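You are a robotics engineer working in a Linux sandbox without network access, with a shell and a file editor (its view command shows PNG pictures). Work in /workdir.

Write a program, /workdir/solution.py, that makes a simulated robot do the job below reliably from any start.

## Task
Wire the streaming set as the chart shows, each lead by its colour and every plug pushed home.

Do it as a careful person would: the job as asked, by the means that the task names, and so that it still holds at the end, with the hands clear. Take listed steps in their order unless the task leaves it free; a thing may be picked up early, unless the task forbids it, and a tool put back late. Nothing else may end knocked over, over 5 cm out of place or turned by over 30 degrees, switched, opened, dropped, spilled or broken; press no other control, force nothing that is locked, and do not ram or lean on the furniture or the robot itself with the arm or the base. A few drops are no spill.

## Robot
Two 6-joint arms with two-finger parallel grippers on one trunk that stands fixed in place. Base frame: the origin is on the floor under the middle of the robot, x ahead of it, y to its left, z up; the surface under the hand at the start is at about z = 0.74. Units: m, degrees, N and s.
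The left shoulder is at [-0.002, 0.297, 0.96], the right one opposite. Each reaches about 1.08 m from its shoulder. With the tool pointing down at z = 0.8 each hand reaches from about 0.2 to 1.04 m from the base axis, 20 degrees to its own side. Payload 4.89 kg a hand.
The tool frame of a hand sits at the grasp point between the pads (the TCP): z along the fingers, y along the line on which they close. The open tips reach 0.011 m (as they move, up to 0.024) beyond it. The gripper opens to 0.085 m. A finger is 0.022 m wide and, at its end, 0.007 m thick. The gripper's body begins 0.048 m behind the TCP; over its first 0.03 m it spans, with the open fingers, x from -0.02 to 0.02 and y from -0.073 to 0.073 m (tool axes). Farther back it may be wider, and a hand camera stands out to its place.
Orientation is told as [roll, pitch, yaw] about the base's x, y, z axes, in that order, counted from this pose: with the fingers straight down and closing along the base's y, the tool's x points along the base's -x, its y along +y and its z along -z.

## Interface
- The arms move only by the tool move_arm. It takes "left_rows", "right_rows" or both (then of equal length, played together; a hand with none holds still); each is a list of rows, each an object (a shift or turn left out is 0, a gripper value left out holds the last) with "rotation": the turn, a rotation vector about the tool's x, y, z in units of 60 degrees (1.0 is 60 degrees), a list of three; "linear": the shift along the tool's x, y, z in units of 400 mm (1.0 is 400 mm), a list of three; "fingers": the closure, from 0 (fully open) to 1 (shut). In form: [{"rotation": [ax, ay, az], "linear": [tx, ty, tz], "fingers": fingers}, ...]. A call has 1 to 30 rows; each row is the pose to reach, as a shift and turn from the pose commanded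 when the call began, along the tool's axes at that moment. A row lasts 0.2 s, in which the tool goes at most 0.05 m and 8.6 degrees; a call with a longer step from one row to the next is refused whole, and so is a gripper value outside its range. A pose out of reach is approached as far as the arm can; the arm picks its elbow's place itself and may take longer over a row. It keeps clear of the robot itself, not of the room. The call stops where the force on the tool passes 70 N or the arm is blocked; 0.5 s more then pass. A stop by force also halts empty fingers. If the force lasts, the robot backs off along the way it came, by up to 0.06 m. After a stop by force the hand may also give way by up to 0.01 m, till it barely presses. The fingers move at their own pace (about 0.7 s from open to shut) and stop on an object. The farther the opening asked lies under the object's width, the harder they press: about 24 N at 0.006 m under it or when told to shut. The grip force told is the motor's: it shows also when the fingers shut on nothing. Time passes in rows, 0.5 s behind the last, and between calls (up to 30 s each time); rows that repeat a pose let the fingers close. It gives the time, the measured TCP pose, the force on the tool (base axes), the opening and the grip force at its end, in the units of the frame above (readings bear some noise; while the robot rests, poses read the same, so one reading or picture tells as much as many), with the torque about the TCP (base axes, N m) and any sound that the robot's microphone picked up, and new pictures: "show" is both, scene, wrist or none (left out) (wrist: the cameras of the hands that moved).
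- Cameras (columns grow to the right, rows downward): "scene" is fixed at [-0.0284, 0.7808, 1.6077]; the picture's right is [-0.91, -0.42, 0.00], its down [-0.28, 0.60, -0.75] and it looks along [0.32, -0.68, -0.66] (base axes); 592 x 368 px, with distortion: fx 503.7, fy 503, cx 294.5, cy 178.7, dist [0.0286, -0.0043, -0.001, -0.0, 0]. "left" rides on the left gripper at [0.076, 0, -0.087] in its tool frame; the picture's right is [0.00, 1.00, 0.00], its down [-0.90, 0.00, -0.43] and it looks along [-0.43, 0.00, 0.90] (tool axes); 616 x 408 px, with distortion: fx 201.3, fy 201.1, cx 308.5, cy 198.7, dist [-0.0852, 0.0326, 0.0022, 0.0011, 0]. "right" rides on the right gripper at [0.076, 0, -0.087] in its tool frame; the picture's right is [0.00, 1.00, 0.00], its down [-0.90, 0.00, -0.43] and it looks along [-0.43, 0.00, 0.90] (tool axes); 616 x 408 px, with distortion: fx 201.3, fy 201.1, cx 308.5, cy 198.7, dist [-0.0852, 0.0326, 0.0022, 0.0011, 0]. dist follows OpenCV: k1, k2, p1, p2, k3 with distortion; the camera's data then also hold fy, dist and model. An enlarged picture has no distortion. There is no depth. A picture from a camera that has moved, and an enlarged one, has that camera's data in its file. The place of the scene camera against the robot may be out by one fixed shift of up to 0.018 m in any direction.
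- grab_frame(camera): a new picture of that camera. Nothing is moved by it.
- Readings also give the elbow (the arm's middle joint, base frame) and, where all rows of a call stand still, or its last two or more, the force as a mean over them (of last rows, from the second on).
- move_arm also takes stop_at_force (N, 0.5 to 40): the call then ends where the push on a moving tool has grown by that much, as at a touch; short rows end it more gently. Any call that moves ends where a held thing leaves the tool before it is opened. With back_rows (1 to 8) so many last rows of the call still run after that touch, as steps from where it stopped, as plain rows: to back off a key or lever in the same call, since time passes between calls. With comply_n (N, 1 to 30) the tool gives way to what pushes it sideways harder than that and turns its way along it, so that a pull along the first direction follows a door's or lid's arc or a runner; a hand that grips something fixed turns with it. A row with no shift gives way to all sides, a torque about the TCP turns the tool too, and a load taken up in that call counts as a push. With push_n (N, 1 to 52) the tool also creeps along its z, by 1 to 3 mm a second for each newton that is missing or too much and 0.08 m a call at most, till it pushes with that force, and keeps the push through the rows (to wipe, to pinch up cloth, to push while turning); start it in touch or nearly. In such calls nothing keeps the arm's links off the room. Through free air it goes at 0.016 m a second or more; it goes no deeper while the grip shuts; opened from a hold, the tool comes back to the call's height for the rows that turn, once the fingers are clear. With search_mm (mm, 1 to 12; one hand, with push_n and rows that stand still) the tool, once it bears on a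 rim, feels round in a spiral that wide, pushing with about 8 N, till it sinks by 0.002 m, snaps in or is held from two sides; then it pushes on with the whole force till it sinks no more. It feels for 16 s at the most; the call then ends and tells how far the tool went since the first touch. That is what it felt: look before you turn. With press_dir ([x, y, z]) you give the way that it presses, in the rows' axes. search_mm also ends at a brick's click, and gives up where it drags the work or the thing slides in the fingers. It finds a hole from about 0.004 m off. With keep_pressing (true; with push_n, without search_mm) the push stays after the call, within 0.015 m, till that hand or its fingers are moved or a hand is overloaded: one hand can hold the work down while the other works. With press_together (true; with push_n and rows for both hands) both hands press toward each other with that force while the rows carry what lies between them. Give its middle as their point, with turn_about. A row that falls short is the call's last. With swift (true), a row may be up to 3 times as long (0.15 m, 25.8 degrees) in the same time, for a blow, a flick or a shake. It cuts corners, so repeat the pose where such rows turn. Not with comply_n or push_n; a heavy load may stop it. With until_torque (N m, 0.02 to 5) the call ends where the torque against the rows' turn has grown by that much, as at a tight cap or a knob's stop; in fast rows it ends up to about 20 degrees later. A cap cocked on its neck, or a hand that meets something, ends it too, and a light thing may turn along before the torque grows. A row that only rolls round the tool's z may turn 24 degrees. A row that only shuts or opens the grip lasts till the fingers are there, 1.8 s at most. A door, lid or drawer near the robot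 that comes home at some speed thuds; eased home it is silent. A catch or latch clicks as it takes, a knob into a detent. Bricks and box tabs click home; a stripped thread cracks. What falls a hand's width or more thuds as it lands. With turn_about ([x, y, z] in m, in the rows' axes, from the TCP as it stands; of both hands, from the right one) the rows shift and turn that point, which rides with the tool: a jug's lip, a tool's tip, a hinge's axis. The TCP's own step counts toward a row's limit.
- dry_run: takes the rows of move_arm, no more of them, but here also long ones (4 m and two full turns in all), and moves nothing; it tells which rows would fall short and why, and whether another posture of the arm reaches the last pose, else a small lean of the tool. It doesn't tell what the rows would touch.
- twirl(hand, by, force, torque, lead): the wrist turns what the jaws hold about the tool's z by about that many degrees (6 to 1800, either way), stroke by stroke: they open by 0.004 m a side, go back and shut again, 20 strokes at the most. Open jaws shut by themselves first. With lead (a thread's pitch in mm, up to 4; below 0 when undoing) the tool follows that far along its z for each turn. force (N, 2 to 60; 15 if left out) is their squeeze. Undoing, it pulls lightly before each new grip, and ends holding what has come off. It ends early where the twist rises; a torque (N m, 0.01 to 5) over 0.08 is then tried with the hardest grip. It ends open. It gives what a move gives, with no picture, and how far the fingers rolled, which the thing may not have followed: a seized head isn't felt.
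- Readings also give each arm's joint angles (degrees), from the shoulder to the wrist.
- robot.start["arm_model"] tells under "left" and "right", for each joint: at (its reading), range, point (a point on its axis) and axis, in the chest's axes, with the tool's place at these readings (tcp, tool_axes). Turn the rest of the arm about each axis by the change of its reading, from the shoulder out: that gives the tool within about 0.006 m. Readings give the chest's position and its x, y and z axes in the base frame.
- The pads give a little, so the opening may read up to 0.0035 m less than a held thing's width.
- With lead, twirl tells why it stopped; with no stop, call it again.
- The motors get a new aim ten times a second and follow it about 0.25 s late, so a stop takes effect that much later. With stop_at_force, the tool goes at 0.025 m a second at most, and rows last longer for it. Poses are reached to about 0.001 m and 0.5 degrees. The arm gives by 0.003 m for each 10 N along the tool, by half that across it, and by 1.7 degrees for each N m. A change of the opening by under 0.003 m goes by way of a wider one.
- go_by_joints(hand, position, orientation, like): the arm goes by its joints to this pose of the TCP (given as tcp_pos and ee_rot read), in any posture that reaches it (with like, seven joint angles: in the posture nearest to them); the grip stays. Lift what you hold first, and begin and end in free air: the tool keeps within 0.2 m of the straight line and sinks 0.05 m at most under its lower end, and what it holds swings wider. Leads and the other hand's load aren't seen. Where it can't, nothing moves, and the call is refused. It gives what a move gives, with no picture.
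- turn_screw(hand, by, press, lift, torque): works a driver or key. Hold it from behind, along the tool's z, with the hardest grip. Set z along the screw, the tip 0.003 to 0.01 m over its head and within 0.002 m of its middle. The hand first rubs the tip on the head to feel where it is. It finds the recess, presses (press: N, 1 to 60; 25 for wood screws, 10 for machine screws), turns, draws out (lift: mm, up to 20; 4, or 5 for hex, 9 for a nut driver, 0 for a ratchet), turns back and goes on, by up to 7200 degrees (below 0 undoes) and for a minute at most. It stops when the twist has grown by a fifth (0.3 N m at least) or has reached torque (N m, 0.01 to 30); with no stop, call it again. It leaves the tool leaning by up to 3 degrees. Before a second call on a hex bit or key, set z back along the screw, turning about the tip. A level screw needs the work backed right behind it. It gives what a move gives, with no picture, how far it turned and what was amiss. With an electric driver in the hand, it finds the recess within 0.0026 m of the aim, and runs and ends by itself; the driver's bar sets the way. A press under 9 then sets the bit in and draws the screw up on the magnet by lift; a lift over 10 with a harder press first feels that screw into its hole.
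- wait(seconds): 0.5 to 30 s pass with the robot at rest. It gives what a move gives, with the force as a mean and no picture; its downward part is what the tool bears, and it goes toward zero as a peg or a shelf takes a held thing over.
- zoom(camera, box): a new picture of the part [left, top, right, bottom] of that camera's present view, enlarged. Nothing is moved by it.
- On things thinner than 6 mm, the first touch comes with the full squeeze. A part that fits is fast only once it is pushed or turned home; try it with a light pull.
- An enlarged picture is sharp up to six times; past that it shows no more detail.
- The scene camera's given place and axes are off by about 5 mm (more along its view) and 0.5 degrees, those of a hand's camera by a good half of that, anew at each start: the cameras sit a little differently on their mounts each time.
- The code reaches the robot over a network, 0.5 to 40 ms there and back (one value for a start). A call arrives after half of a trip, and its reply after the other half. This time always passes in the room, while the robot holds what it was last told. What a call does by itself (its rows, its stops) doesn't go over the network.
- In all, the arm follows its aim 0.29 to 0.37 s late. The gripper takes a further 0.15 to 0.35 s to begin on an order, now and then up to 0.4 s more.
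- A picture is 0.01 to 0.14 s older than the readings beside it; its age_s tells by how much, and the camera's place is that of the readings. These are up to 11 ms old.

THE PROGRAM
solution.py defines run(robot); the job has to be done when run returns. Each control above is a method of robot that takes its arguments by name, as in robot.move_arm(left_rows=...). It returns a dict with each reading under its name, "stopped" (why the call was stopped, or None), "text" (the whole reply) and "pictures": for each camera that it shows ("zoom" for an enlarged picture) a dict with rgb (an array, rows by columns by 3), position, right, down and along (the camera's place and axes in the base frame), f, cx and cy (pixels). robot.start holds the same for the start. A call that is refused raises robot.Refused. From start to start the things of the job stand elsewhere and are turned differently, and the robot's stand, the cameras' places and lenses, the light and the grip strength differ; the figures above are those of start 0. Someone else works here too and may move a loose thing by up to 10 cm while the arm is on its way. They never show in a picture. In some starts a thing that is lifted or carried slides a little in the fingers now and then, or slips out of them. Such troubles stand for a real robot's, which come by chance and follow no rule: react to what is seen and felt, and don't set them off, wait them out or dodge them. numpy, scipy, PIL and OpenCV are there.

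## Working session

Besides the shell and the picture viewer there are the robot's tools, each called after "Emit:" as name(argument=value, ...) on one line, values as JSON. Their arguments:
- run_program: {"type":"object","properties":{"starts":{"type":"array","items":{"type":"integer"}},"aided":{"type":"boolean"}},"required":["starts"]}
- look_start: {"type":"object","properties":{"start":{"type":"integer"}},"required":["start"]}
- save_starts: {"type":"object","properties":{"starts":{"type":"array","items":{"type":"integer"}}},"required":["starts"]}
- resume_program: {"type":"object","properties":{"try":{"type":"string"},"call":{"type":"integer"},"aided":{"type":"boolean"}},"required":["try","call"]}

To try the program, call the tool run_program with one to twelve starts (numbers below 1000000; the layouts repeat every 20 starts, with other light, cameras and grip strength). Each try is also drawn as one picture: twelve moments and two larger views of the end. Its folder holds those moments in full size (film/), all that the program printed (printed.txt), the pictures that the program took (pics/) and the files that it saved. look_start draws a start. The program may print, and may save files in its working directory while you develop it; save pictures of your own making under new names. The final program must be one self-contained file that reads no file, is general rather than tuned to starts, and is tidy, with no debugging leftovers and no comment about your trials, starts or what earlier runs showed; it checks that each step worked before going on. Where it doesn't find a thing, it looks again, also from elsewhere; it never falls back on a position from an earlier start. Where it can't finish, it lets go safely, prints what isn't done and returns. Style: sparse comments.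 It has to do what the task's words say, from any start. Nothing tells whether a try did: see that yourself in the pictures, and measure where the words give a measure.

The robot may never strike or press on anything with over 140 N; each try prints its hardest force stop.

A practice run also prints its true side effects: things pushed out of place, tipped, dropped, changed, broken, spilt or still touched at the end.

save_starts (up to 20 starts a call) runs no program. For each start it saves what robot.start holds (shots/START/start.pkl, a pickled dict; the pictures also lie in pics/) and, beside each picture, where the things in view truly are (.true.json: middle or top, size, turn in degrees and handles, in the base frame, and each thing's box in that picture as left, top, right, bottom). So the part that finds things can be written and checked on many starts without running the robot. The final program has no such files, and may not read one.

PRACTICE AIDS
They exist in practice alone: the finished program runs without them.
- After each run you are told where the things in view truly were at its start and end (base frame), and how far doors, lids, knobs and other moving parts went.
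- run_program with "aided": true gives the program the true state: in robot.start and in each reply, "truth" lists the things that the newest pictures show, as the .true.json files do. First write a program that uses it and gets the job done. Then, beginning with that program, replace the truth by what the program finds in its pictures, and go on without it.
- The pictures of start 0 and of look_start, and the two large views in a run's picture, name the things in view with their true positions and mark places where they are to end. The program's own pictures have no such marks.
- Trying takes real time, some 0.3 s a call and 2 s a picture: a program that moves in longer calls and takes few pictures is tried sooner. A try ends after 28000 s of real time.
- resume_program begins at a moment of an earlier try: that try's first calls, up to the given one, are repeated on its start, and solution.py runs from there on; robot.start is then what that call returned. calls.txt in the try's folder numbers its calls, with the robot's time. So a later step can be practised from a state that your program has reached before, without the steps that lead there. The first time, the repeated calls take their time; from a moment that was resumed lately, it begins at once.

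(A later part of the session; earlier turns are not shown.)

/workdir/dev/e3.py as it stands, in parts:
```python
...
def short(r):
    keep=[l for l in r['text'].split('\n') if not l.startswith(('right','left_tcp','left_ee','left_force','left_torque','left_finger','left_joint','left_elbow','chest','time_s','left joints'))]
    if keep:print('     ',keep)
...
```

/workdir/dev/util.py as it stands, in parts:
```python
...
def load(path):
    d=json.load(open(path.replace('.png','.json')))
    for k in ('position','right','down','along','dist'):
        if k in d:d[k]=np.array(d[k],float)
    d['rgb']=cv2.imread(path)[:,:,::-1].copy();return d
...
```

View /workdir/v/s0.png

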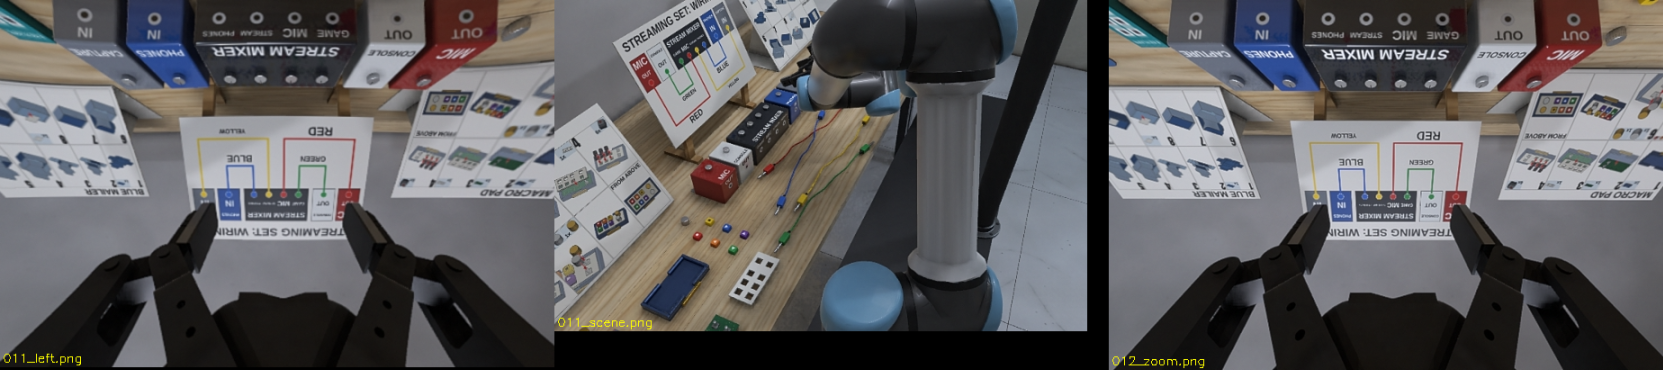

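```bash
cd /workdir; cat > dev/main.py <<'E'
"""Wire the streaming set: read the chart, then push each plug home in its socket.

Lengths are in metres and angles in degrees. A hand's pose is (x, y, z, yaw, lean, tilt):
a held plug points along the yaw, lean swings the fingers toward its pin and tilt rolls
the hand about it.
"""
from dataclasses import dataclass

import cv2
import numpy as np
from scipy.optimize import least_squares
from scipy.spatial.transform import Rotation

COLOURS = ("red", "green", "blue", "yellow")
WOOD = np.array([1.16, 1.0, 0.76])

# The row of boxes. Its frame: x into the boxes from their front, y to the left, z up from the table.
TABLE_Z = 0.74
SOCKET_Y = np.array([0.229, 0.149, 0.069, 0.023, -0.023, -0.069, -0.149, -0.229])
SOCKET_Z = 0.040
BOX_DEPTH, BOX_HEIGHT, ROW_HALF = 0.090, 0.076, 0.263

# A plug, measured from the middle of its body.
BODY = np.array([0.016, 0.008, 0.008])
ROUNDING = 0.0025
PIN_TIP, PIN_RADIUS, SLEEVE_END, CABLE_RADIUS = 0.046, 0.0032, -0.026, 0.002

# The hand.
FINGERS_DOWN = np.diag([-1.0, 1.0, -1.0])
CAMERA_AT = np.array([0.0763, 0.0, -0.0863])
CAMERA_AXES = np.array([[0, 1, 0], [-0.9026, 0, -0.4305], [-0.4305, 0, 0.9026]])
FULL_GAP, GRASP_GAP = 0.085, 0.028
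FINGERTIP = 0.0245
GRIP_BACK = 0.003
WRIST_OFFSET = 0.133
PARK = (0.52, 0.37, 1.28)
HOVER_Z, CARRY_Z = 0.125, 0.062


class Failed(Exception):
    """A step did not work."""


def attitude(yaw, lean=0.0, tilt=0.0):
    return Rotation.from_euler("ZXY", [yaw, tilt, -lean], degrees=True).as_matrix()


def wrap(angle):
    return (angle + 180.0) % 360.0 - 180.0


def disc(diameter):
    size = int(diameter) // 2 * 2 + 1
    return cv2.getStructuringElement(cv2.MORPH_ELLIPSE, (size, size))


def corners(low, high):
    return np.array(np.meshgrid(*zip(low, high))).reshape(3, -1).T


def box_distance(points, low, high):
    low, high = np.asarray(low), np.asarray(high)
    over = np.abs(points - (low + high) / 2) - (high - low) / 2
    return np.linalg.norm(np.maximum(over, 0), axis=-1) + np.minimum(over.max(axis=-1), 0)


class Frame:
    """An origin with axes turned by yaw, lean and tilt."""

    def __init__(self, origin, yaw=0.0, lean=0.0, tilt=0.0):
        self.origin = np.array(origin, float)
        self.yaw = yaw
        self.axes = attitude(yaw, lean, tilt)

    def world(self, points):
        return self.origin + np.asarray(points, float) @ self.axes.T

    def local(self, points):
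        return (np.asarray(points, float) - self.origin) @ self.axes

    def pose(self, point, yaw=0.0, lean=0.0, tilt=0.0):
        return np.r_[self.world(point), self.yaw + yaw, lean, tilt]


class Grid:
    """A raster over a level rectangle of a frame: rows run along its x, columns along its y."""

    def __init__(self, frame, x_span, y_span, step):
        self.frame, self.step = frame, step
        self.corner = np.array([x_span[0], y_span[0]])
        x, y = np.meshgrid(np.arange(*x_span, step), np.arange(*y_span, step), indexing="ij")
        self.x, self.y = x, y
        self.points = frame.world(np.dstack([x, y, np.zeros_like(x)]))

    def cell(self, points):
        return (self.frame.local(points)[..., :2] - self.corner) / self.step

    def point(self, cell):
        return self.frame.world(np.r_[self.corner + np.asarray(cell) * self.step, 0.0])

    def read(self, image, points):
        cells = np.round(self.cell(points)).astype(int)
        return image[cells[..., 0].clip(0, image.shape[0] - 1), cells[..., 1].clip(0, image.shape[1] - 1)]


# ---------------------------------------------------------------- pictures

class View:
    """An undistorted picture from a hand's camera, placed by that hand's mount correction."""

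    def __init__(self, picture, hand):
        self.hand = hand
        self.rgb = picture["rgb"].astype(np.float32) * hand.balance
        self.focal = picture["f"]
        self.centre = np.array([picture["cx"], picture["cy"]])
        self.given_axes = np.array([picture[name] for name in ("right", "down", "along")], float)
        self.given_position = np.array(picture["position"], float)

    def placement(self, mount=None):
        mount = self.hand.mount if mount is None else mount
        axes = Rotation.from_rotvec(mount[3:]).as_matrix() @ self.given_axes
        return self.given_position + mount[:3] @ self.given_axes, axes

    def project(self, points, mount=None):
        position, axes = self.placement(mount)
        seen = (points - position) @ axes.T
        return self.centre + self.focal * seen[..., :2] / np.maximum(seen[..., 2:], 1e-3)

    def rays(self, pixels):
        position, axes = self.placement()
        flat = (np.asarray(pixels, float) - self.centre) / self.focal
        rays = np.c_[flat, np.ones(len(flat))] @ axes
        return position, rays / np.linalg.norm(rays, axis=1, keepdims=True)

    def sample(self, points, image=None):
        pixels = self.project(points).astype(np.float32)
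        return cv2.remap(self.rgb if image is None else image, pixels[..., 0], pixels[..., 1], cv2.INTER_LINEAR)

    def shows(self, points, margin=0):
        pixels = self.project(points)
        return ((pixels >= margin) & (pixels <= np.array(self.rgb.shape[1::-1]) - 1 - margin)).all(axis=-1)


def white_balance(rgb):
    """Channel gains that give the table top its usual hue."""
    hue, saturation, value = cv2.split(cv2.cvtColor(rgb, cv2.COLOR_RGB2HSV))
    wood = (hue > 8) & (hue < 26) & (saturation > 50) & (saturation < 160) & (value > 60)
    if wood.sum() < 3000:
        return np.ones(3, np.float32)
    median = np.median(rgb[wood], axis=0)
    return np.clip(WOOD * median[1] / median, 0.85, 1.15).astype(np.float32)


def log_channels(rgb):
    return np.moveaxis(np.log(rgb + 6.0), -1, 0)


def colour_masks(rgb):
    r, g, b = log_channels(rgb)
    return {
        "red": np.minimum(r - g, r - b) > 0.43,
        "green": np.minimum(g - r, g - b) > 0.16,
        "blue": (b - g > 0.17) & (b - r > 0.3),
        "yellow": (g - b > 0.6) & (r - g > -0.05) & (r - g < 0.36),
    }


def not_wood(rgb):
    r, g, b = log_channels(rgb)
    return (r - b < 0.08) | (g - b > 0.6) | (r - g > 0.43) | (r - g < -0.03)


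# ---------------------------------------------------------------- hands

class Hand:
    def __init__(self, robot, side):
        self.robot, self.side = robot, side
        self.outward = 1.0 if side == "left" else -1.0
        self.lens = robot.start["pictures"][side]
        self.balance = white_balance(self.lens["rgb"])
        self.base = np.array(robot.start["arm_model"][side]["point"][0][:2])
        self.mount = np.zeros(6)
        self.calibrated = False
        self.reply = robot.start
        self.aim = self.pose()

    def reading(self, name):
        return self.reply[f"{self.side}_{name}"]

    def pose(self):
        turn = Rotation.from_euler("xyz", self.reading("ee_rot"), degrees=True)
        yaw, tilt, pitch = turn.as_euler("ZXY", degrees=True)
        joints = self.reading("joint angles")
        by_joints = self.outward * (joints[6] - joints[0])
        return np.r_[self.reading("tcp_pos"), by_joints + wrap(yaw - by_joints), -pitch, tilt]

    def frame(self):
        pose = self.pose()
        return Frame(pose[:3], *pose[3:])

    def force(self):
        return np.array(self.reply.get(f"{self.side}_mean force", self.reading("force")), float)

    def gap(self):
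        return self.reading("finger_gap")

    def strain(self, pose):
        """How far a pose lies outside the arm's comfortable range; 0 inside it."""
        dx, dy = pose[:2] - self.base
        radius = max(np.hypot(dx, dy), WRIST_OFFSET + 0.01)
        neutral = np.degrees(np.arctan2(dy, dx) + self.outward * np.arcsin(WRIST_OFFSET / radius))
        return 30 * max(0.35 - radius, radius - 0.86, 0) + 0.5 * max(abs(pose[3] - neutral) - 168, 0)

    @staticmethod
    def _rows(start, poses):
        axes = attitude(*start[3:]) @ FINGERS_DOWN
        rows = []
        for pose in poses:
            turn = Rotation.from_matrix(axes.T @ attitude(*pose[3:]) @ FINGERS_DOWN).as_rotvec(degrees=True)
            rows.append({"linear": ((pose[:3] - start[:3]) @ axes / 0.4).tolist(), "rotation": (turn / 60).tolist()})
        return rows

    @staticmethod
    def _steps(start, waypoints, step, turn):
        poses = []
        for end in waypoints:
            change = end - start
            count = int(np.ceil(max(np.linalg.norm(change[:3]) / step, np.abs(change[3:]).sum() / turn, 1e-6)))
            poses += [start + change * k / count for k in range(1, count + 1)]
            start = end
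        return poses

    def follow(self, *waypoints, step=0.045, gap=None, settle=0, **options):
        """Go on from the last aim through the waypoints. False if the move was cut short."""
        poses = self._steps(self.aim, waypoints, step, 8.4)
        poses += [poses[-1]] * settle
        while poses:
            count = 1
            while count < min(30, len(poses)) and np.abs(poses[count][3:] - self.aim[3:]).sum() < 170:
                count += 1
            rows = self._rows(self.aim, poses[:count])
            if gap is not None:
                rows = [dict(row, fingers=1 - gap / FULL_GAP) for row in rows]
            self.reply = self.robot.move_arm(**{f"{self.side}_rows": rows}, **options)
            if self.reply["stopped"] or "out of reach" in self.reply["text"]:
                self.aim = self.pose()
                return False
            self.aim, poses = poses[count - 1], poses[count:]
        return True

    def go(self, *waypoints, **options):
        """Like follow, for a hand in free air: count from where it is measured to be."""
        self.aim = self.pose()
        return self.follow(*waypoints, **options)

    def grip(self, gap):
        self.follow(self.aim, gap=gap, settle=1)

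    def can_reach(self, *waypoints):
        start = self.pose()
        poses = self._steps(start, waypoints, 0.1, 30)
        try:
            return "fall short" not in self.robot.dry_run(**{f"{self.side}_rows": self._rows(start, poses)})["text"]
        except self.robot.Refused:
            return True

    def raised(self, z):
        pose = self.pose()
        pose[2] = max(pose[2], z)
        return pose

    def park(self):
        x, y, z = PARK
        over = self.pose()
        over[0], over[2] = min(over[0], x), max(over[2], TABLE_Z + 0.25)
        self.go(over, np.array([x, self.outward * y, z, 0, 0, 0]))

    def look(self, points):
        """An enlarged picture that takes in these points."""
        frame, lens = self.frame(), self.lens
        seen = (frame.local(points) @ FINGERS_DOWN - CAMERA_AT) @ CAMERA_AXES.T
        seen[:, 2] = np.maximum(seen[:, 2], np.hypot(seen[:, 0], seen[:, 1]) / 2)
        matrix = np.array([[lens["f"], 0, lens["cx"]], [0, lens.get("fy", lens["f"]), lens["cy"]], [0, 0, 1]])
        pixels = cv2.projectPoints(seen, np.zeros(3), np.zeros(3), matrix, np.array(lens["dist"], float))[0][:, 0]
        size = np.array(lens["rgb"].shape[1::-1])
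        low = np.clip(pixels.min(axis=0), 0, size - 30)
        high = np.clip(pixels.max(axis=0), low + 30, size)
        reply = self.robot.zoom(camera=self.side, box=[int(v) for v in (*low, *high)])
        return View(reply["pictures"]["zoom"], self)


# ---------------------------------------------------------------- sockets and chart

def locate_row(views):
    """The row's frame, to a few millimetres, from the pattern of bright rings with dark holes."""
    grid = Grid(Frame([0, 0, TABLE_Z + SOCKET_Z]), (0.3, 0.85), (-0.65, 0.65), 0.002)
    angles = np.linspace(0, 2 * np.pi, 10, endpoint=False)
    circle = 0.0062 * np.c_[np.zeros(10), np.cos(angles), np.sin(angles)]
    score = np.zeros(grid.x.shape, np.float32)
    for view in views:
        white = cv2.GaussianBlur(view.rgb.min(axis=2), (0, 0), 0.7)
        ring = np.sort([view.sample(grid.points + offset, white) for offset in circle], axis=0)[1]
        hole = view.sample(grid.points, white)
        score = np.maximum(score, view.shows(grid.points, 8) * (ring - hole) / (ring + hole + 20))
    score = cv2.GaussianBlur(cv2.dilate(np.minimum(score, 0.25), disc(5)), (0, 0), 1) / 0.25
    best = (0.0, None)
    for yaw in np.arange(-35, 35.1, 0.5):
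        shifts = np.outer(SOCKET_Y, attitude(yaw)[:2, 1]) / grid.step
        total = sum(cv2.warpAffine(score, np.array([[1, 0, -dy], [0, 1, -dx]]), score.shape[::-1]) for dx, dy in shifts)
        if total.max() > best[0]:
            origin = grid.point(np.unravel_index(total.argmax(), total.shape)) - [0, 0, SOCKET_Z]
            best = (total.max(), Frame(origin, yaw))
    print("row match", best[0])
    return best[1] if best[0] > 4.8 else None


def find_ring(view, row, y, reach):
    """The pixel of the socket ring that is expected at y, or None."""
    step, half = 0.00025, 38
    span = np.arange(-half - round(reach / step), half + round(reach / step) + 1) * step
    dy, dz = np.meshgrid(span, span)
    centre = np.array([0, y, SOCKET_Z])
    if not view.shows(row.world(centre), 20):
        return None
    patch = view.sample(row.world(centre + np.dstack([np.zeros_like(dy), dy, dz]))).min(axis=2)
    radius = np.hypot(*np.mgrid[-half:half + 1, -half:half + 1]) * step
    found = None
    # The ring stands out from a dark box; on a white one only its hole does.
    for outer, needed in ((0.008, 0.85), (1.0, 0.87)):
        template = cv2.GaussianBlur(((radius > 0.0039) & (radius < outer)).astype(np.float32), (0, 0), 1.8)
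        match = cv2.matchTemplate(patch, template, cv2.TM_CCOEFF_NORMED)
        i, j = np.unravel_index(match.argmax(), match.shape)
        if match[i, j] > needed and 0 < min(i, j) and max(i, j) < len(match) - 1:
            shift = [(a - c) / (2 * (a - 2 * b + c)) for a, b, c in (match[i, j - 1:j + 2], match[i - 1:i + 2, j])]
            found = view.project(row.world(centre + [0, span[j + half] + shift[0] * step, span[i + half] + shift[1] * step]))
            break
    return found


def adjust(views, row):
    """Fit the camera's mount, the row's frame and the sockets' places to the rings in all views."""
    hand, socket_y = views[0].hand, SOCKET_Y.copy()
    for reach in (0.012, 0.004):
        rings = [(view, k, find_ring(view, row, y, reach)) for view in views for k, y in enumerate(socket_y)]
        rings = [ring for ring in rings if ring[2] is not None]
        if len({id(ring[0]) for ring in rings}) < 4 or len({ring[1] for ring in rings}) < 6:
            return None

        def misfit(values):
            mount, frame, ys = values[:6], Frame(values[6:9], values[9]), values[10:]
            errors = []
            for view, k, pixel in rings:
                point = frame.world([0, ys[k], SOCKET_Z])
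                errors.append((view.project(point, mount) - pixel) * np.linalg.norm(point - view.given_position) / view.focal)
            return np.r_[np.ravel(errors) / 0.00015, mount[:3] / 0.005, mount[3:] / 0.01, (ys - SOCKET_Y) / 0.002]

        start = np.r_[hand.mount, row.origin, row.yaw, socket_y]
        fit = least_squares(misfit, start, loss="soft_l1", x_scale="jac")
        hand.mount, row, socket_y = fit.x[:6], Frame(fit.x[6:9], fit.x[9]), fit.x[10:]
    error = 0.00015 * np.percentile(np.abs(fit.fun[:2 * len(rings)]), 80)
    print("calibrated", hand.side, len(rings), round(error * 1000, 3), hand.mount.round(4), row.origin.round(4), round(row.yaw, 2), socket_y.round(4))
    return (row, socket_y) if error < 0.0005 else None


def read_chart(view):
    """The lead colour of each socket, left to right, from the lines that leave the chart's boxes."""
    r, g, b = log_channels(view.rgb)
    inks = np.array([np.minimum(r - g, r - b) > 0.25, np.minimum(g - r, g - b) > 0.1,
                     (b - g > 0.1) & (b - r > 0.22), (g - b > 0.3) & (abs(r - g) < 0.22)])
    labels = np.where(inks.any(axis=0), inks.argmax(axis=0), -1)
    paper = (np.ptp([r, g, b], axis=0) < 0.2) & (view.rgb.min(axis=2) > 70)
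    widest, side = int(view.focal * 0.025), int(view.focal * 0.012) + 2
    votes = {}
    for line, white in zip(labels, paper):
        edges = np.flatnonzero(np.diff(np.r_[False, line >= 0, False].astype(int))).reshape(-1, 2)
        strokes = [COLOURS[np.bincount(line[a:e]).argmax()] for a, e in edges
                   if 2 <= e - a <= widest and a >= side and e + side < len(line) and white[a - side] and white[e + side - 1]]
        if view.given_axes[0, 1] > 0:
            strokes.reverse()
        if sorted(strokes) == sorted(COLOURS * 2):
            votes[tuple(strokes)] = votes.get(tuple(strokes), 0) + 1
    print("chart votes", votes)
    best = max(votes, key=votes.get, default=None)
    return best if best and votes[best] >= max(4, 0.8 * sum(votes.values())) else None


# ---------------------------------------------------------------- plugs

@dataclass
class Plug:
    colour: str
    frame: Frame
    score: float


def outline(points, radius, slant, size):
    """The mask of a convex solid round a plug's middle, as seen at a slant; all in raster cells."""
    flat = points[:, :2] + points[:, 2:] * slant
    angles = np.linspace(0, 2 * np.pi, 12, endpoint=False)
    flat = (flat[:, None] + radius * np.c_[np.cos(angles), np.sin(angles)]).reshape(-1, 2)
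    hull = cv2.convexHull(np.round((flat[:, ::-1] + size // 2) * 16).astype(np.int32))
    return cv2.fillConvexPoly(np.zeros((size, size), np.uint8), hull, 1, shift=4)


def plug_templates(yaw, slant, step):
    """Weights for the body's colour, the black sleeve and the cable of a plug lying at this yaw."""
    size = 2 * round(0.04 / step) + 1
    turn = attitude(yaw).T / step

    def solid(points, radius):
        return outline(np.array(points) @ turn, radius / step - 0.5, slant, size)

    core = corners(ROUNDING - BODY, BODY - ROUNDING)
    body = solid(core, ROUNDING)
    sleeve = solid([[-0.020, 0, 0], [-0.0235, 0, 0]], 0.0028)
    cable = solid([[-0.031, 0, 0], [-0.035, 0, -0.001]], 0.0018)
    rim = solid(core, ROUNDING + 0.004) & ~body
    return (body / body.sum() - rim / rim.sum()).astype(np.float32), \
        (sleeve / sleeve.sum()).astype(np.float32), (cable / cable.sum()).astype(np.float32)


def find_plugs(view, grid, hidden=None):
    """The loose plugs in a view, matched on a grid at the height of their axes."""
    rgb = view.sample(grid.points)
    usable = view.shows(grid.points) if hidden is None else view.shows(grid.points) & ~hidden
    masks = {colour: mask & usable for colour, mask in colour_masks(rgb).items()}
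    value = rgb.max(axis=2)
    black = np.clip(2.5 - 5 * value / np.median(value[usable]), 0, 1) * usable
    eye = grid.frame.local(view.placement()[0])
    pad = round(0.05 / grid.step)
    plugs = []
    for colour, mask in masks.items():
        crossed = np.any([other for name, other in masks.items() if name != colour], axis=0)
        solid = cv2.morphologyEx(mask.astype(np.uint8), cv2.MORPH_CLOSE, disc(0.003 / grid.step))
        thick = cv2.morphologyEx(solid, cv2.MORPH_OPEN, disc(0.0075 / grid.step))
        thick = cv2.morphologyEx(thick, cv2.MORPH_CLOSE, disc(0.008 / grid.step))
        layers = (np.maximum(mask, 0.4 * crossed), black, cv2.dilate(mask.astype(np.uint8), disc(0.004 / grid.step)))
        layers = [np.pad(layer.astype(np.float32), pad) for layer in layers]
        _, _, stats, middles = cv2.connectedComponentsWithStats(thick)
        for area, middle in zip(stats[1:, cv2.CC_STAT_AREA] * grid.step ** 2, middles[1:, ::-1]):
            if not 130e-6 < area < 1500e-6:
                continue
            i, j = np.round(middle).astype(int)
            patches = [layer[i:i + 2 * pad + 1, j:j + 2 * pad + 1] for layer in layers]
            slant = (grid.corner + middle * grid.step - eye[:2]) / eye[2]

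            def match(yaw):
                parts = [cv2.matchTemplate(patch, template, cv2.TM_CCORR)
                         for patch, template in zip(patches, plug_templates(yaw, slant, grid.step))]
                total = parts[0] + 0.2 * parts[1] + 0.15 * parts[2]
                at = np.unravel_index(total.argmax(), total.shape)
                return float(total[at]), yaw, np.array(at) - len(total) // 2

            rough = max((match(yaw) for yaw in range(-180, 180, 12)), key=lambda m: m[0])[1]
            score, yaw, shift = max((match(yaw) for yaw in np.arange(rough - 9, rough + 10, 1.5)), key=lambda m: m[0])
            if score > 0.6:
                plugs.append(Plug(colour, Frame(grid.point(shift + [i, j]), wrap(grid.frame.yaw + yaw)), score))
    return plugs


def measure_held(view, colour, grip, expected):
    """Fit a held plug to its outline. Gives its place in the grip's frame and its pitch, or None."""
    scale = view.focal / np.linalg.norm(grip.world(expected) - view.given_position)
    mask = colour_masks(cv2.GaussianBlur(view.rgb, (0, 0), 0.8))[colour].astype(np.uint8)
    mask = cv2.morphologyEx(mask, cv2.MORPH_CLOSE, disc(0.0006 * scale))
    thick = cv2.morphologyEx(mask, cv2.MORPH_OPEN, disc(0.004 * scale))
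    contours = cv2.findContours(thick, cv2.RETR_EXTERNAL, cv2.CHAIN_APPROX_NONE)[0]
    middle = tuple(float(v) for v in view.project(grip.world(expected)))
    contours = [c for c in contours if cv2.contourArea(c) > 250e-6 * scale ** 2 and cv2.pointPolygonTest(c, middle, True) > -0.006 * scale]
    if not contours:
        return None
    eye, rays = view.rays(max(contours, key=cv2.contourArea)[::3, 0])
    eye, rays = grip.local(eye), rays @ grip.axes
    depths = np.linalg.norm(expected - eye) + np.arange(-0.03, 0.03, 0.0007)
    along = eye + rays[:, None] * depths[:, None]

    def misfit(values):
        points = Frame(values[:3], 0, values[3]).local(along)
        miss = (box_distance(points, ROUNDING - BODY, BODY - ROUNDING) - ROUNDING).min(axis=1)
        return np.r_[miss / 0.0003, (values[1:3] - expected[1:]) / 0.00003, values[3] / 0.03]

    fit = least_squares(misfit, np.r_[expected, 0], loss="cauchy", x_scale=[1e-3, 1e-3, 1e-3, 1], diff_step=None)
    return np.r_[fit.x[0], expected[1:]], 0.0


# ---------------------------------------------------------------- grasps

def gripper_points():
    """Points on the gripper's hull at the grasp opening: x toward the pin, z up from the fingertips."""
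    half = GRASP_GAP / 2
    profile = np.array([[0.000, 0.011, half + 0.007], [0.010, 0.011, half + 0.009], [0.016, 0.013, half + 0.014],
                        [0.036, 0.014, half + 0.016], [0.045, 0.018, half + 0.031], [0.095, 0.020, 0.066],
                        [0.120, 0.038, 0.060]])
    heights = np.arange(0, 0.121, 0.004)
    points = []
    for z, x, y in zip(heights, *(np.interp(heights, profile[:, 0], profile[:, k]) for k in (1, 2))):
        points += [(a * x, b, z) for a in (-1, 0, 1) for b in (-y, -(y + half) / 2, -half, half, (y + half) / 2, y)]
    return np.vstack([points, corners((-0.105, -0.025, 0.092), (-0.055, 0.025, 0.12))])


GRIPPER = gripper_points()


@dataclass
class Grasp:
    cost: float
    tilt: float
    slide: float
    height: float

    def fingertips(self, plug, along=0.0, up=0.0):
        """The frame of the fingertips' middle at the plug."""
        drop = BODY[2] - self.height
        point = plug.frame.world([along - GRIP_BACK, drop * np.tan(np.radians(self.tilt)), up - drop])
        return Frame(point, plug.frame.yaw, 0, self.tilt)

    def pose(self, plug, along=0.0, up=0.0):
        return np.r_[self.fingertips(plug, along, up).world([0, 0, FINGERTIP]), plug.frame.yaw, 0, self.tilt]


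class Clutter:
    """What lies round a plug in a view: thick things, cables, and cables that may be off the table."""

    def __init__(self, view, plug, wired, row):
        self.grid = grid = Grid(plug.frame, (-0.075, 0.075), (-0.06, 0.06), 0.001)
        rgb = view.sample(grid.points)
        masks = colour_masks(rgb)
        eye = plug.frame.local(view.placement()[0])
        spread = BODY[2] * np.abs(eye[:2]) / eye[2] + 0.0025
        body = (abs(grid.x) < BODY[0] + spread[0]) & (abs(grid.y) < BODY[1] + spread[1])
        own = body | (abs(grid.y) < 0.0075) & (grid.x > SLEEVE_END - 0.006) & (grid.x < PIN_TIP + 0.004)
        usable = view.shows(grid.points) & (row.local(grid.points)[..., 0] < -0.003) & ~own
        things = (not_wood(rgb) & usable & (np.min(log_channels(rgb), axis=0) > 0) & ~self._floor(grid, row)).astype(np.uint8)
        self.thick = cv2.morphologyEx(things, cv2.MORPH_OPEN, disc(9))
        self.cables = np.zeros(own.shape, np.uint8)
        self.raised = np.zeros(own.shape, np.uint8)
        for colour, mask in masks.items():
            cable = cv2.morphologyEx((mask & usable).astype(np.uint8), cv2.MORPH_OPEN, np.ones((2, 2), np.uint8))
            self.cables |= cable
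            on_top = (mask & (abs(grid.x) < BODY[0]) & (abs(grid.y) < BODY[1] - 0.002)).sum() > 12
            if colour != plug.colour and (colour in wired or on_top):
                self.raised |= cable
        self.raised = cv2.dilate(self.raised, disc(5))

    @staticmethod
    def _floor(grid, row):
        return row.local(grid.points)[..., 0] < -0.26

    def cover(self, layer, plug, start, end):
        """The area of a layer, in square millimetres, that the fingers sweep between two places on the axis."""
        x, y = self.grid.x + GRIP_BACK, abs(self.grid.y)
        swept = (x > min(start, end) - 0.012) & (x < max(start, end) + 0.012) & (y < GRASP_GAP / 2 + 0.009)
        return float(layer[swept].sum())


def plan_grasp(plug, row, taken_y, clutter):
    """The cheapest way to bring the fingers round a plug, or None if the boxes leave no room."""
    solids = [((0, -ROW_HALF, -1), (BOX_DEPTH, ROW_HALF, BOX_HEIGHT)), ((0.048, -0.24, -1), (0.07, 0.24, 0.09))]
    solids += [((-0.045, y - 0.008, -1), (0, y + 0.008, SOCKET_Z + 0.008)) for y in taken_y]
    best = None
    for tilt in (0, 6, -6, 11, -11, 16, -16, 21, -21):
        for slide in (0, 0.008, -0.008, 0.016, -0.016, 0.026, -0.026, 0.038, -0.038):
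            cables = clutter.cover(clutter.cables, plug, 0, slide)
            height = max(0.0047 if cables > 8 else 0.002, 0.001 + (GRASP_GAP / 2 + 0.007) * abs(np.sin(np.radians(tilt))))
            cost = 0.03 * abs(tilt) + 12 * abs(slide) + 0.1 * (slide < 0)
            cost += min(clutter.cover(clutter.raised, plug, slide, slide) / 40, 2.0)
            cost += min(clutter.cover(clutter.thick, plug, 0, slide) / 30, 3.0)
            if best and cost >= best.cost:
                continue
            grasp = Grasp(cost, tilt, slide, height)
            points = row.local(np.vstack([grasp.fingertips(plug, s).world(GRIPPER) for s in (0, slide / 2, slide)]))
            if min(box_distance(points, *solid).min() for solid in solids) > 0.002:
                best = grasp
    return best


# ---------------------------------------------------------------- the job

class Job:
    def __init__(self, robot):
        self.hands = [Hand(robot, "left"), Hand(robot, "right")]
        self.hand = self.hands[0]
        self.row = None
        self.socket_y = SOCKET_Y
        self.chart = None
        self.home = set()
        self.setbacks = []

    def height(self, z):
        return self.row.origin[2] + z

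    def find_row(self):
        for x, y in ((0.38, 0.0), (0.46, 0.0), (0.38, 0.15), (0.38, -0.15), (0.31, 0.0)):
            self.hand.go(np.array([x, y, TABLE_Z + 0.26, 0, 30, 0]), gap=FULL_GAP, settle=2)
            z = TABLE_Z + SOCKET_Z
            views = [self.hand.look(corners((x + 0.08, y + a, z), (x + 0.33, y + b, z))) for a, b in ((-0.3, 0.0), (0.0, 0.3))]
            self.row = locate_row(views)
            if self.row and self.calibrate():
                return
        raise Failed("the sockets were not found")

    def calibrate(self):
        """Look at the sockets from several sides, which also shows how the camera sits on the hand."""
        hand, views = self.hand, []
        stands = [(0.15, 0, 40), (0.04, -45, 35), (0.0, 0, 5), (-0.04, 45, 35), (-0.15, 0, 40),
                  (0.0, 0, 50), (-0.1, -30, 20), (0.1, 30, 20)]
        for y, yaw, lean in stands:
            camera = Frame([0, y - 0.04 * np.sign(yaw), SOCKET_Z], yaw, lean).world([-0.055, 0, 0.205])
            point = Frame(camera, yaw, lean).world(-CAMERA_AT @ FINGERS_DOWN)
            point[2] = max(point[2], HOVER_Z)
            hand.go(self.row.pose(point, yaw, lean), gap=FULL_GAP, settle=3)
            near = SOCKET_Y[abs(SOCKET_Y - y) < 0.115]
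            views.append(hand.look(self.row.world(corners((0, near.min() - 0.025, 0.02), (0, near.max() + 0.025, 0.06)))))
            found = adjust(views, self.row) if len(views) >= 5 else None
            if found:
                self.row, self.socket_y = found
                hand.calibrated = True
                return True
        return False

    def find_chart(self):
        for x, z, lean in ((-0.06, 0.27, 60), (-0.02, 0.24, 65), (-0.1, 0.32, 55)):
            self.hand.go(self.row.pose([x, 0, z], 0, lean), gap=FULL_GAP, settle=2)
            self.chart = read_chart(self.hand.look(self.row.world(corners((0.2, -0.22, 0.12), (0.26, 0.22, 0.3)))))
            if self.chart:
                print("chart, left to right:", ", ".join(self.chart))
                return
        raise Failed("the chart could not be read")

    def use(self, hand):
        if hand is not self.hand:
            self.hand.park()
            self.hand = hand
        if not hand.calibrated and not self.calibrate():
            raise Failed("the other hand does not see the sockets")

    def open_sockets(self, colour):
        return [k for k, name in enumerate(self.chart) if name == colour and k not in self.home]

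    def wired(self):
        return {self.chart[k] for k in self.home}

    def taken_y(self):
        return [self.socket_y[k] for k in self.home]

    def hidden(self, view, grid):
        """The cells of a grid that show the boxes or the plugs in them."""
        solids = [((-0.001, -ROW_HALF, 0), (BOX_DEPTH, ROW_HALF, BOX_HEIGHT))]
        solids += [((-0.034, y - 0.009, SOCKET_Z - 0.009), (0, y + 0.009, SOCKET_Z + 0.009)) for y in self.taken_y()]
        mask = np.zeros(view.rgb.shape[:2], np.uint8)
        for solid in solids:
            pixels = view.project(self.row.world(corners(*solid)))
            cv2.fillConvexPoly(mask, cv2.convexHull(pixels.clip(-2e4, 2e4).astype(np.int32)), 1)
        return view.sample(grid.points, mask) > 0

    def survey(self, x=-0.08, y=0.0):
        """The loose plugs in front of the boxes, each with the view that shows it best."""
        hand, found = self.hand, []
        hand.go(hand.raised(self.height(HOVER_Z)), self.row.pose([x, y, 0.28], 0, -10), gap=GRASP_GAP, settle=2)
        level = Frame(self.row.world([0, 0, BODY[2]]), self.row.yaw)
        for span in ((y - 0.46, y + 0.04), (y - 0.04, y + 0.46)):
            view = hand.look(self.row.world(corners((-0.3, span[0], 0), (0.0, span[1], 0))))
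            grid = Grid(level, (-0.36, 0.06), (span[0] - 0.05, span[1] + 0.05), 0.001)
            found += [(plug, view) for plug in find_plugs(view, grid, self.hidden(view, grid))]
        kept = []
        for plug, view in sorted(found, key=lambda item: -item[0].score):
            same = [other for other, _ in kept if other.colour == plug.colour]
            print("   seen", plug.colour, self.row.local(plug.frame.origin)[:2].round(3), round(plug.frame.yaw), round(plug.score, 2))
            if plug.score > 0.85 and len(same) < len(self.open_sockets(plug.colour)) and \
                    all(np.linalg.norm(other.frame.origin - plug.frame.origin) > 0.014 for other in same):
                kept.append((plug, view))
        return kept

    def socket_for(self, plug, plugs):
        sockets = self.open_sockets(plug.colour)
        twins = [other for other in plugs if other.colour == plug.colour and other is not plug]
        if twins:
            is_left = self.row.local(plug.frame.origin)[1] > self.row.local(twins[0].frame.origin)[1]
        else:
            is_left = wrap(plug.frame.yaw - self.row.yaw) > 0
        return sockets[0] if is_left else sockets[-1]

    def choose(self, seen):
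        """The next plug, its socket and the hand for it: lead by lead, from the boxes outward."""
        plugs, options = [plug for plug, _ in seen], []
        for plug, view in seen:
            grasp = plan_grasp(plug, self.row, self.taken_y(), Clutter(view, plug, self.wired(), self.row))
            if grasp is None:
                continue
            socket, sockets = self.socket_for(plug, plugs), self.open_sockets(plug.colour)
            cost = grasp.cost
            if len(sockets) == 2:
                cost += 3 - 20 * np.mean([self.row.local(p.frame.origin)[0] for p in plugs if p.colour == plug.colour])
                # Starting at the outer socket keeps the free end away from the things beside the set.
                cost += 1.5 * (abs(SOCKET_Y[socket]) < abs(SOCKET_Y[sockets]).max())
            for hand in self.hands:
                strain = hand.strain(grasp.pose(plug)) + hand.strain(self.row.pose([-0.06, self.socket_y[socket], 0]))
                repeats = sum(0.7 + (who is hand) for who, place in self.setbacks if np.linalg.norm(place - plug.frame.origin) < 0.02)
                options.append((cost + 3 * strain + repeats + 0.3 * (hand is not self.hand), plug, socket, hand))
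                print("   option", plug.colour, socket, hand.side, round(options[-1][0], 2), grasp) if hand is self.hand else None
        return min(options, key=lambda option: option[0])[1:] if options else None

    def sight(self, plug):
        """Hover over a plug and find it afresh."""
        hand = self.hand
        for _ in range(3):
            hover = np.r_[plug.frame.world([0.036, 0, 0])[:2], self.height(HOVER_Z), plug.frame.yaw, 0, 0]
            if not hand.go(hover, gap=GRASP_GAP, settle=2):
                raise Failed("no way to the plug")
            view = hand.look(plug.frame.world(corners((-0.07, -0.08, 0), (0.07, 0.08, 0))))
            grid = Grid(plug.frame, (-0.08, 0.08), (-0.11, 0.11), 0.0005)
            near = [p for p in find_plugs(view, grid, self.hidden(view, grid)) if p.colour == plug.colour and p.score > 0.85]
            if not near:
                raise Failed("the plug is no longer there")
            before, plug = plug, min(near, key=lambda p: np.linalg.norm(p.frame.origin - plug.frame.origin))
            plug.frame = Frame(plug.frame.origin, before.frame.yaw + wrap(plug.frame.yaw - before.frame.yaw))
            print("   sighted", self.row.local(plug.frame.origin)[:2].round(4), round(plug.frame.yaw), round(plug.score, 2))
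            if np.linalg.norm(plug.frame.origin - before.frame.origin) < 0.02 and abs(plug.frame.yaw - before.frame.yaw) < 25:
                return plug, view
        raise Failed("the plug keeps moving")

    def pick(self, plug):
        """Take a plug by its body. Gives where its middle should be in the grip."""
        hand = self.hand
        plug, view = self.sight(plug)
        grasp = plan_grasp(plug, self.row, self.taken_y(), Clutter(view, plug, self.wired(), self.row))
        print("   grasp", grasp)
        if grasp is None:
            raise Failed("no room for the fingers")
        high, low, down = (grasp.pose(plug, grasp.slide, up) for up in (0.085, 0.022, 0))
        if not hand.can_reach(high, low, down, grasp.pose(plug)):
            raise Failed("the plug is out of this hand's reach")
        hand.go(high, low, step=0.03, settle=1)
        if not hand.go(down, grasp.pose(plug), step=0.005, stop_at_force=6):
            print("   touched at", (hand.pose() - grasp.pose(plug)).round(4), hand.reading("force"))
            if np.linalg.norm(hand.pose()[:3] - grasp.pose(plug)[:3]) > 0.004:
                raise Failed("the fingers met something")
        hand.grip(0.0)
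        held = hand.frame().local(plug.frame.origin)
        held[1] = 0
        print("   gripped", hand.gap(), held.round(4), (hand.pose() - grasp.pose(plug)).round(4), hand.force())
        if abs(hand.gap() - 2 * BODY[1]) > 0.006:
            raise Failed("the fingers missed the plug")
        return held

    def holding(self):
        return abs(self.hand.gap() - 2 * BODY[1]) < 0.006

    def pose_for(self, held, pitch, tip, yaw=0.0):
        """The hand's pose that holds the plug level with its pin's tip at a point of the row's frame."""
        offset = Frame(held, 0, pitch).world([PIN_TIP, 0, 0])
        return self.row.pose(tip - attitude(yaw, -pitch) @ offset, yaw, -pitch)

    def carry(self, held, socket):
        hand, y = self.hand, self.socket_y[socket]
        lifted = hand.raised(self.height(CARRY_Z) - held[2])
        x, start_y, _ = self.row.local(lifted[:3])
        clear = lifted.copy()
        clear[:3] = self.row.world([min(x, -0.075), start_y, CARRY_Z - held[2]])
        over = self.pose_for(held, 0, np.array([-0.028, y, CARRY_Z]))
        ready = self.pose_for(held, 0, np.array([-0.014, y, SOCKET_Z]))
        hand.follow(lifted, step=0.02)
        print("   lifted", hand.gap(), hand.force())
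        if not self.holding():
            raise Failed("the plug slipped")
        arrived = hand.go(clear, over, ready, step=0.025, settle=2)
        print("   carried", hand.gap(), hand.force(), hand.reply["stopped"])
        if not self.holding():
            raise Failed("the plug slipped")
        if not arrived:
            raise Failed("no way to the socket")

    def insert(self, colour, held, socket):
        hand, y = self.hand, self.socket_y[socket]
        if abs(hand.gap() - 2 * BODY[1]) > 0.0013:
            raise Failed("the plug sits askew")
        grip = hand.frame()
        view = hand.look(grip.world(held + corners((-0.034, -0.012, -0.008), (0.05, 0.012, 0.008))))
        found = measure_held(view, colour, grip, held)
        print("   held", held.round(4), found)
        if found is None:
            raise Failed("the plug is not seen in the fingers")
        held, pitch = found

        def at(depth):
            return self.pose_for(held, pitch, np.array([depth, y, SOCKET_Z]))

        hand.go(at(-0.005), settle=2)
        print("   error", (hand.pose() - at(-0.005)).round(4))
        entered = hand.go(at(0.008), step=0.003, stop_at_force=10)
        print("   entered", entered, (hand.pose() - at(0.008)).round(4), hand.force())
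        if not entered:
            hand.go(at(-0.014))
            raise Failed("the pin did not enter")
        snapped = False
        for depth in (0.0345, 0.0365, 0.0385):
            hand.follow(at(depth), step=0.006, settle=2)
            snapped |= "snap" in hand.reply["text"]
            print("   pushed", snapped, (hand.pose() - at(0.030)).round(4), hand.force())
            if snapped:
                break
        hand.follow(hand.pose(), settle=1)
        if not snapped:
            raise Failed("the plug did not snap in")

    def let_go(self):
        hand = self.hand
        hand.grip(GRASP_GAP)
        hand.follow(hand.raised(self.height(HOVER_Z)), step=0.03)

    def set_down(self):
        """Lay a held plug on the table, clear of the boxes."""
        hand = self.hand
        pose = hand.pose()
        x, y, z = self.row.local(pose[:3])
        if z > FINGERTIP + 0.015:
            hand.go(np.r_[self.row.world([min(x, -0.08), y, z]), pose[3:]], step=0.02)
            pose = hand.pose()
            pose[2], pose[4:] = self.height(FINGERTIP + 0.001), 0
            hand.go(pose, step=0.005, stop_at_force=4)

    def wire(self, plug, socket):
        try:
            held = self.pick(plug)
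            self.carry(held, socket)
            self.insert(plug.colour, held, socket)
            self.home.add(socket)
            print(f"{plug.colour} plug is home in socket {socket + 1}", self.hand.reply["time_s"])
        except Failed as reason:
            print(f"{plug.colour} plug: {reason}")
            self.setbacks.append((self.hand, plug.frame.origin))
            if self.holding():
                self.set_down()
        self.let_go()

    def run(self):
        for hand in self.hands[::-1]:
            hand.park()
        self.find_row()
        self.find_chart()
        for _ in range(14):
            if len(self.home) == len(self.chart):
                break
            choice = self.choose(self.survey())
            if choice is None:
                break
            plug, socket, hand = choice
            print("next:", plug.colour, socket, hand.side)
            self.use(hand)
            self.wire(plug, socket)
        self.survey()
        print("HOME", len(self.home))


def run(robot):
    job = Job(robot)
    try:
        job.run()
    except Failed as reason:
        print("not done:", reason)
    job.hand.park()
E
cat > dev/wrap.py <<'E'


_run = run
def run(robot):
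    import pickle, traceback
    np.set_printoptions(suppress=True, linewidth=200)
    log = []
    class Rec:
        Refused = robot.Refused
        start = robot.start
        def __getattr__(self, name):
            def call(**kw):
                r = getattr(robot, name)(**kw)
                s = dict(r); s['pictures'] = {k: {a: b for a, b in v.items() if a != 'rgb'} for k, v in r.get('pictures', {}).items()}
                log.append((name, kw, s))
                return r
            return call
    try:
        _run(Rec())
    except Exception:
        traceback.print_exc(); print(traceback.format_exc())
    pickle.dump((robot.start, log), open('log.pkl', 'wb'))
E
cat > dev/replay.py <<'E'
import pickle,glob,cv2,sys,numpy as np
class Diverged(BaseException): pass
class Replay:
    class Refused(Exception): pass
    def __init__(s,d):
        s.start,s.log=pickle.load(open(d+'/log.pkl','rb'));s.i=0
        z=sorted(glob.glob(d+'/pics/*_zoom.png'),key=lambda f:int(f.split('/')[-1].split('_')[0]));k=0;s.files={}
        for i,(n,kw,r) in enumerate(s.log):
            if n=='zoom' and k<len(z): s.files[i]=z[k];k+=1
    def __getattr__(s,name):
        def call(**kw):
            if s.i>=len(s.log) or s.log[s.i][0]!=name: raise Diverged(f'{s.i} {name}')
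            r=s.log[s.i][2]
            if name=='zoom': r['pictures']['zoom']['rgb']=cv2.imread(s.files[s.i])[:,:,::-1].copy();s.file=s.files[s.i]
            s.i+=1;return r
        return call
E
cat dev/main.py dev/wrap.py > solution.py; cd dev; python3 - <<'E'
import main as M,pickle,numpy as np,time
from util import load
class H: balance=np.ones(3,np.float32);mount=np.zeros(6);side='left'
v=M.View(load('/workdir/runs/006_start0/pics/013_zoom.png'),H);print(M.read_chart(v))
t=time.time();r=M.locate_row([M.View(load('/workdir/runs/006_start0/pics/012_zoom.png'),H)]);print(r.origin,r.yaw,time.time()-t)
log=pickle.load(open('/workdir/runs/004_start0/calib.pkl','rb'))
t=time.time();print(M.adjust([M.View(z['pictures']['zoom'],H) for _,z in log]+[M.View(load('/workdir/runs/003_start0/pics/003_zoom.png'),H)],r),time.time()-t)
v=M.View(load('/workdir/runs/003_start0/pics/006_zoom.png'),H)
t=time.time();P=M.find_plugs(v,M.Grid(M.Frame([0,0,0.748]),(0.3,0.52),(-0.1,0.2),0.001));print([(p.colour,p.frame.origin,p.frame.yaw,p.score) for p in P],time.time()-t)
row=M.Frame([0.52,-0.1146,0.74])
for p in P: print(M.plan_grasp(p,row,[],M.Clutter(v,p,set(),row)),time.time()-t)
v=M.View(load('/workdir/runs/004_start0/pics/035_zoom.png'),H)
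t=time.time();print(M.measure_held(v,'blue',M.Frame([0.4596,-0.1815,0.7925],0,0.3),np.array([0,0,-0.0175])),time.time()-t)
E
```

```text
chart votes {('red', 'green', 'green', 'red', 'yellow', 'blue', 'blue', 'yellow'): 42}
('red', 'green', 'green', 'red', 'yellow', 'blue', 'blue', 'yellow')
row match 6.829795
[ 0.514 -0.114  0.74 ] 0.0 0.6869111061096191
calibrated left 35 0.138 [-0.0019  0.0027  0.0011  0.0075 -0.0003  0.0002] [ 0.5205 -0.115   0.7396] 0.02 [ 0.2283  0.1483  0.0693  0.0233 -0.0227 -0.0686 -0.149  -0.229 ]
(<main.Frame object at 0x7fcd2335f0b0>, array([ 0.22829696,  0.14833347,  0.06930833,  0.0232973 , -0.02270024,
       -0.06859137, -0.149     , -0.229     ])) 0.6092486381530762
[('red', array([ 0.481, -0.012,  0.748]), np.float64(78.0), 1.1600940227508545), ('blue', array([0.389, 0.087, 0.748]), np.float64(99.0), 1.2988696098327637)] 0.28551435470581055
Grasp(cost=0.48, tilt=-16, slide=0, height=np.float64(0.0067883844721569825)) 0.31723809242248535
Grasp(cost=0.0, tilt=0, slide=0, height=0.002) 0.3273890018463135
(array([ 0.00236543,  0.        , -0.0175    ]), 0.0) 0.0628209114074707
```

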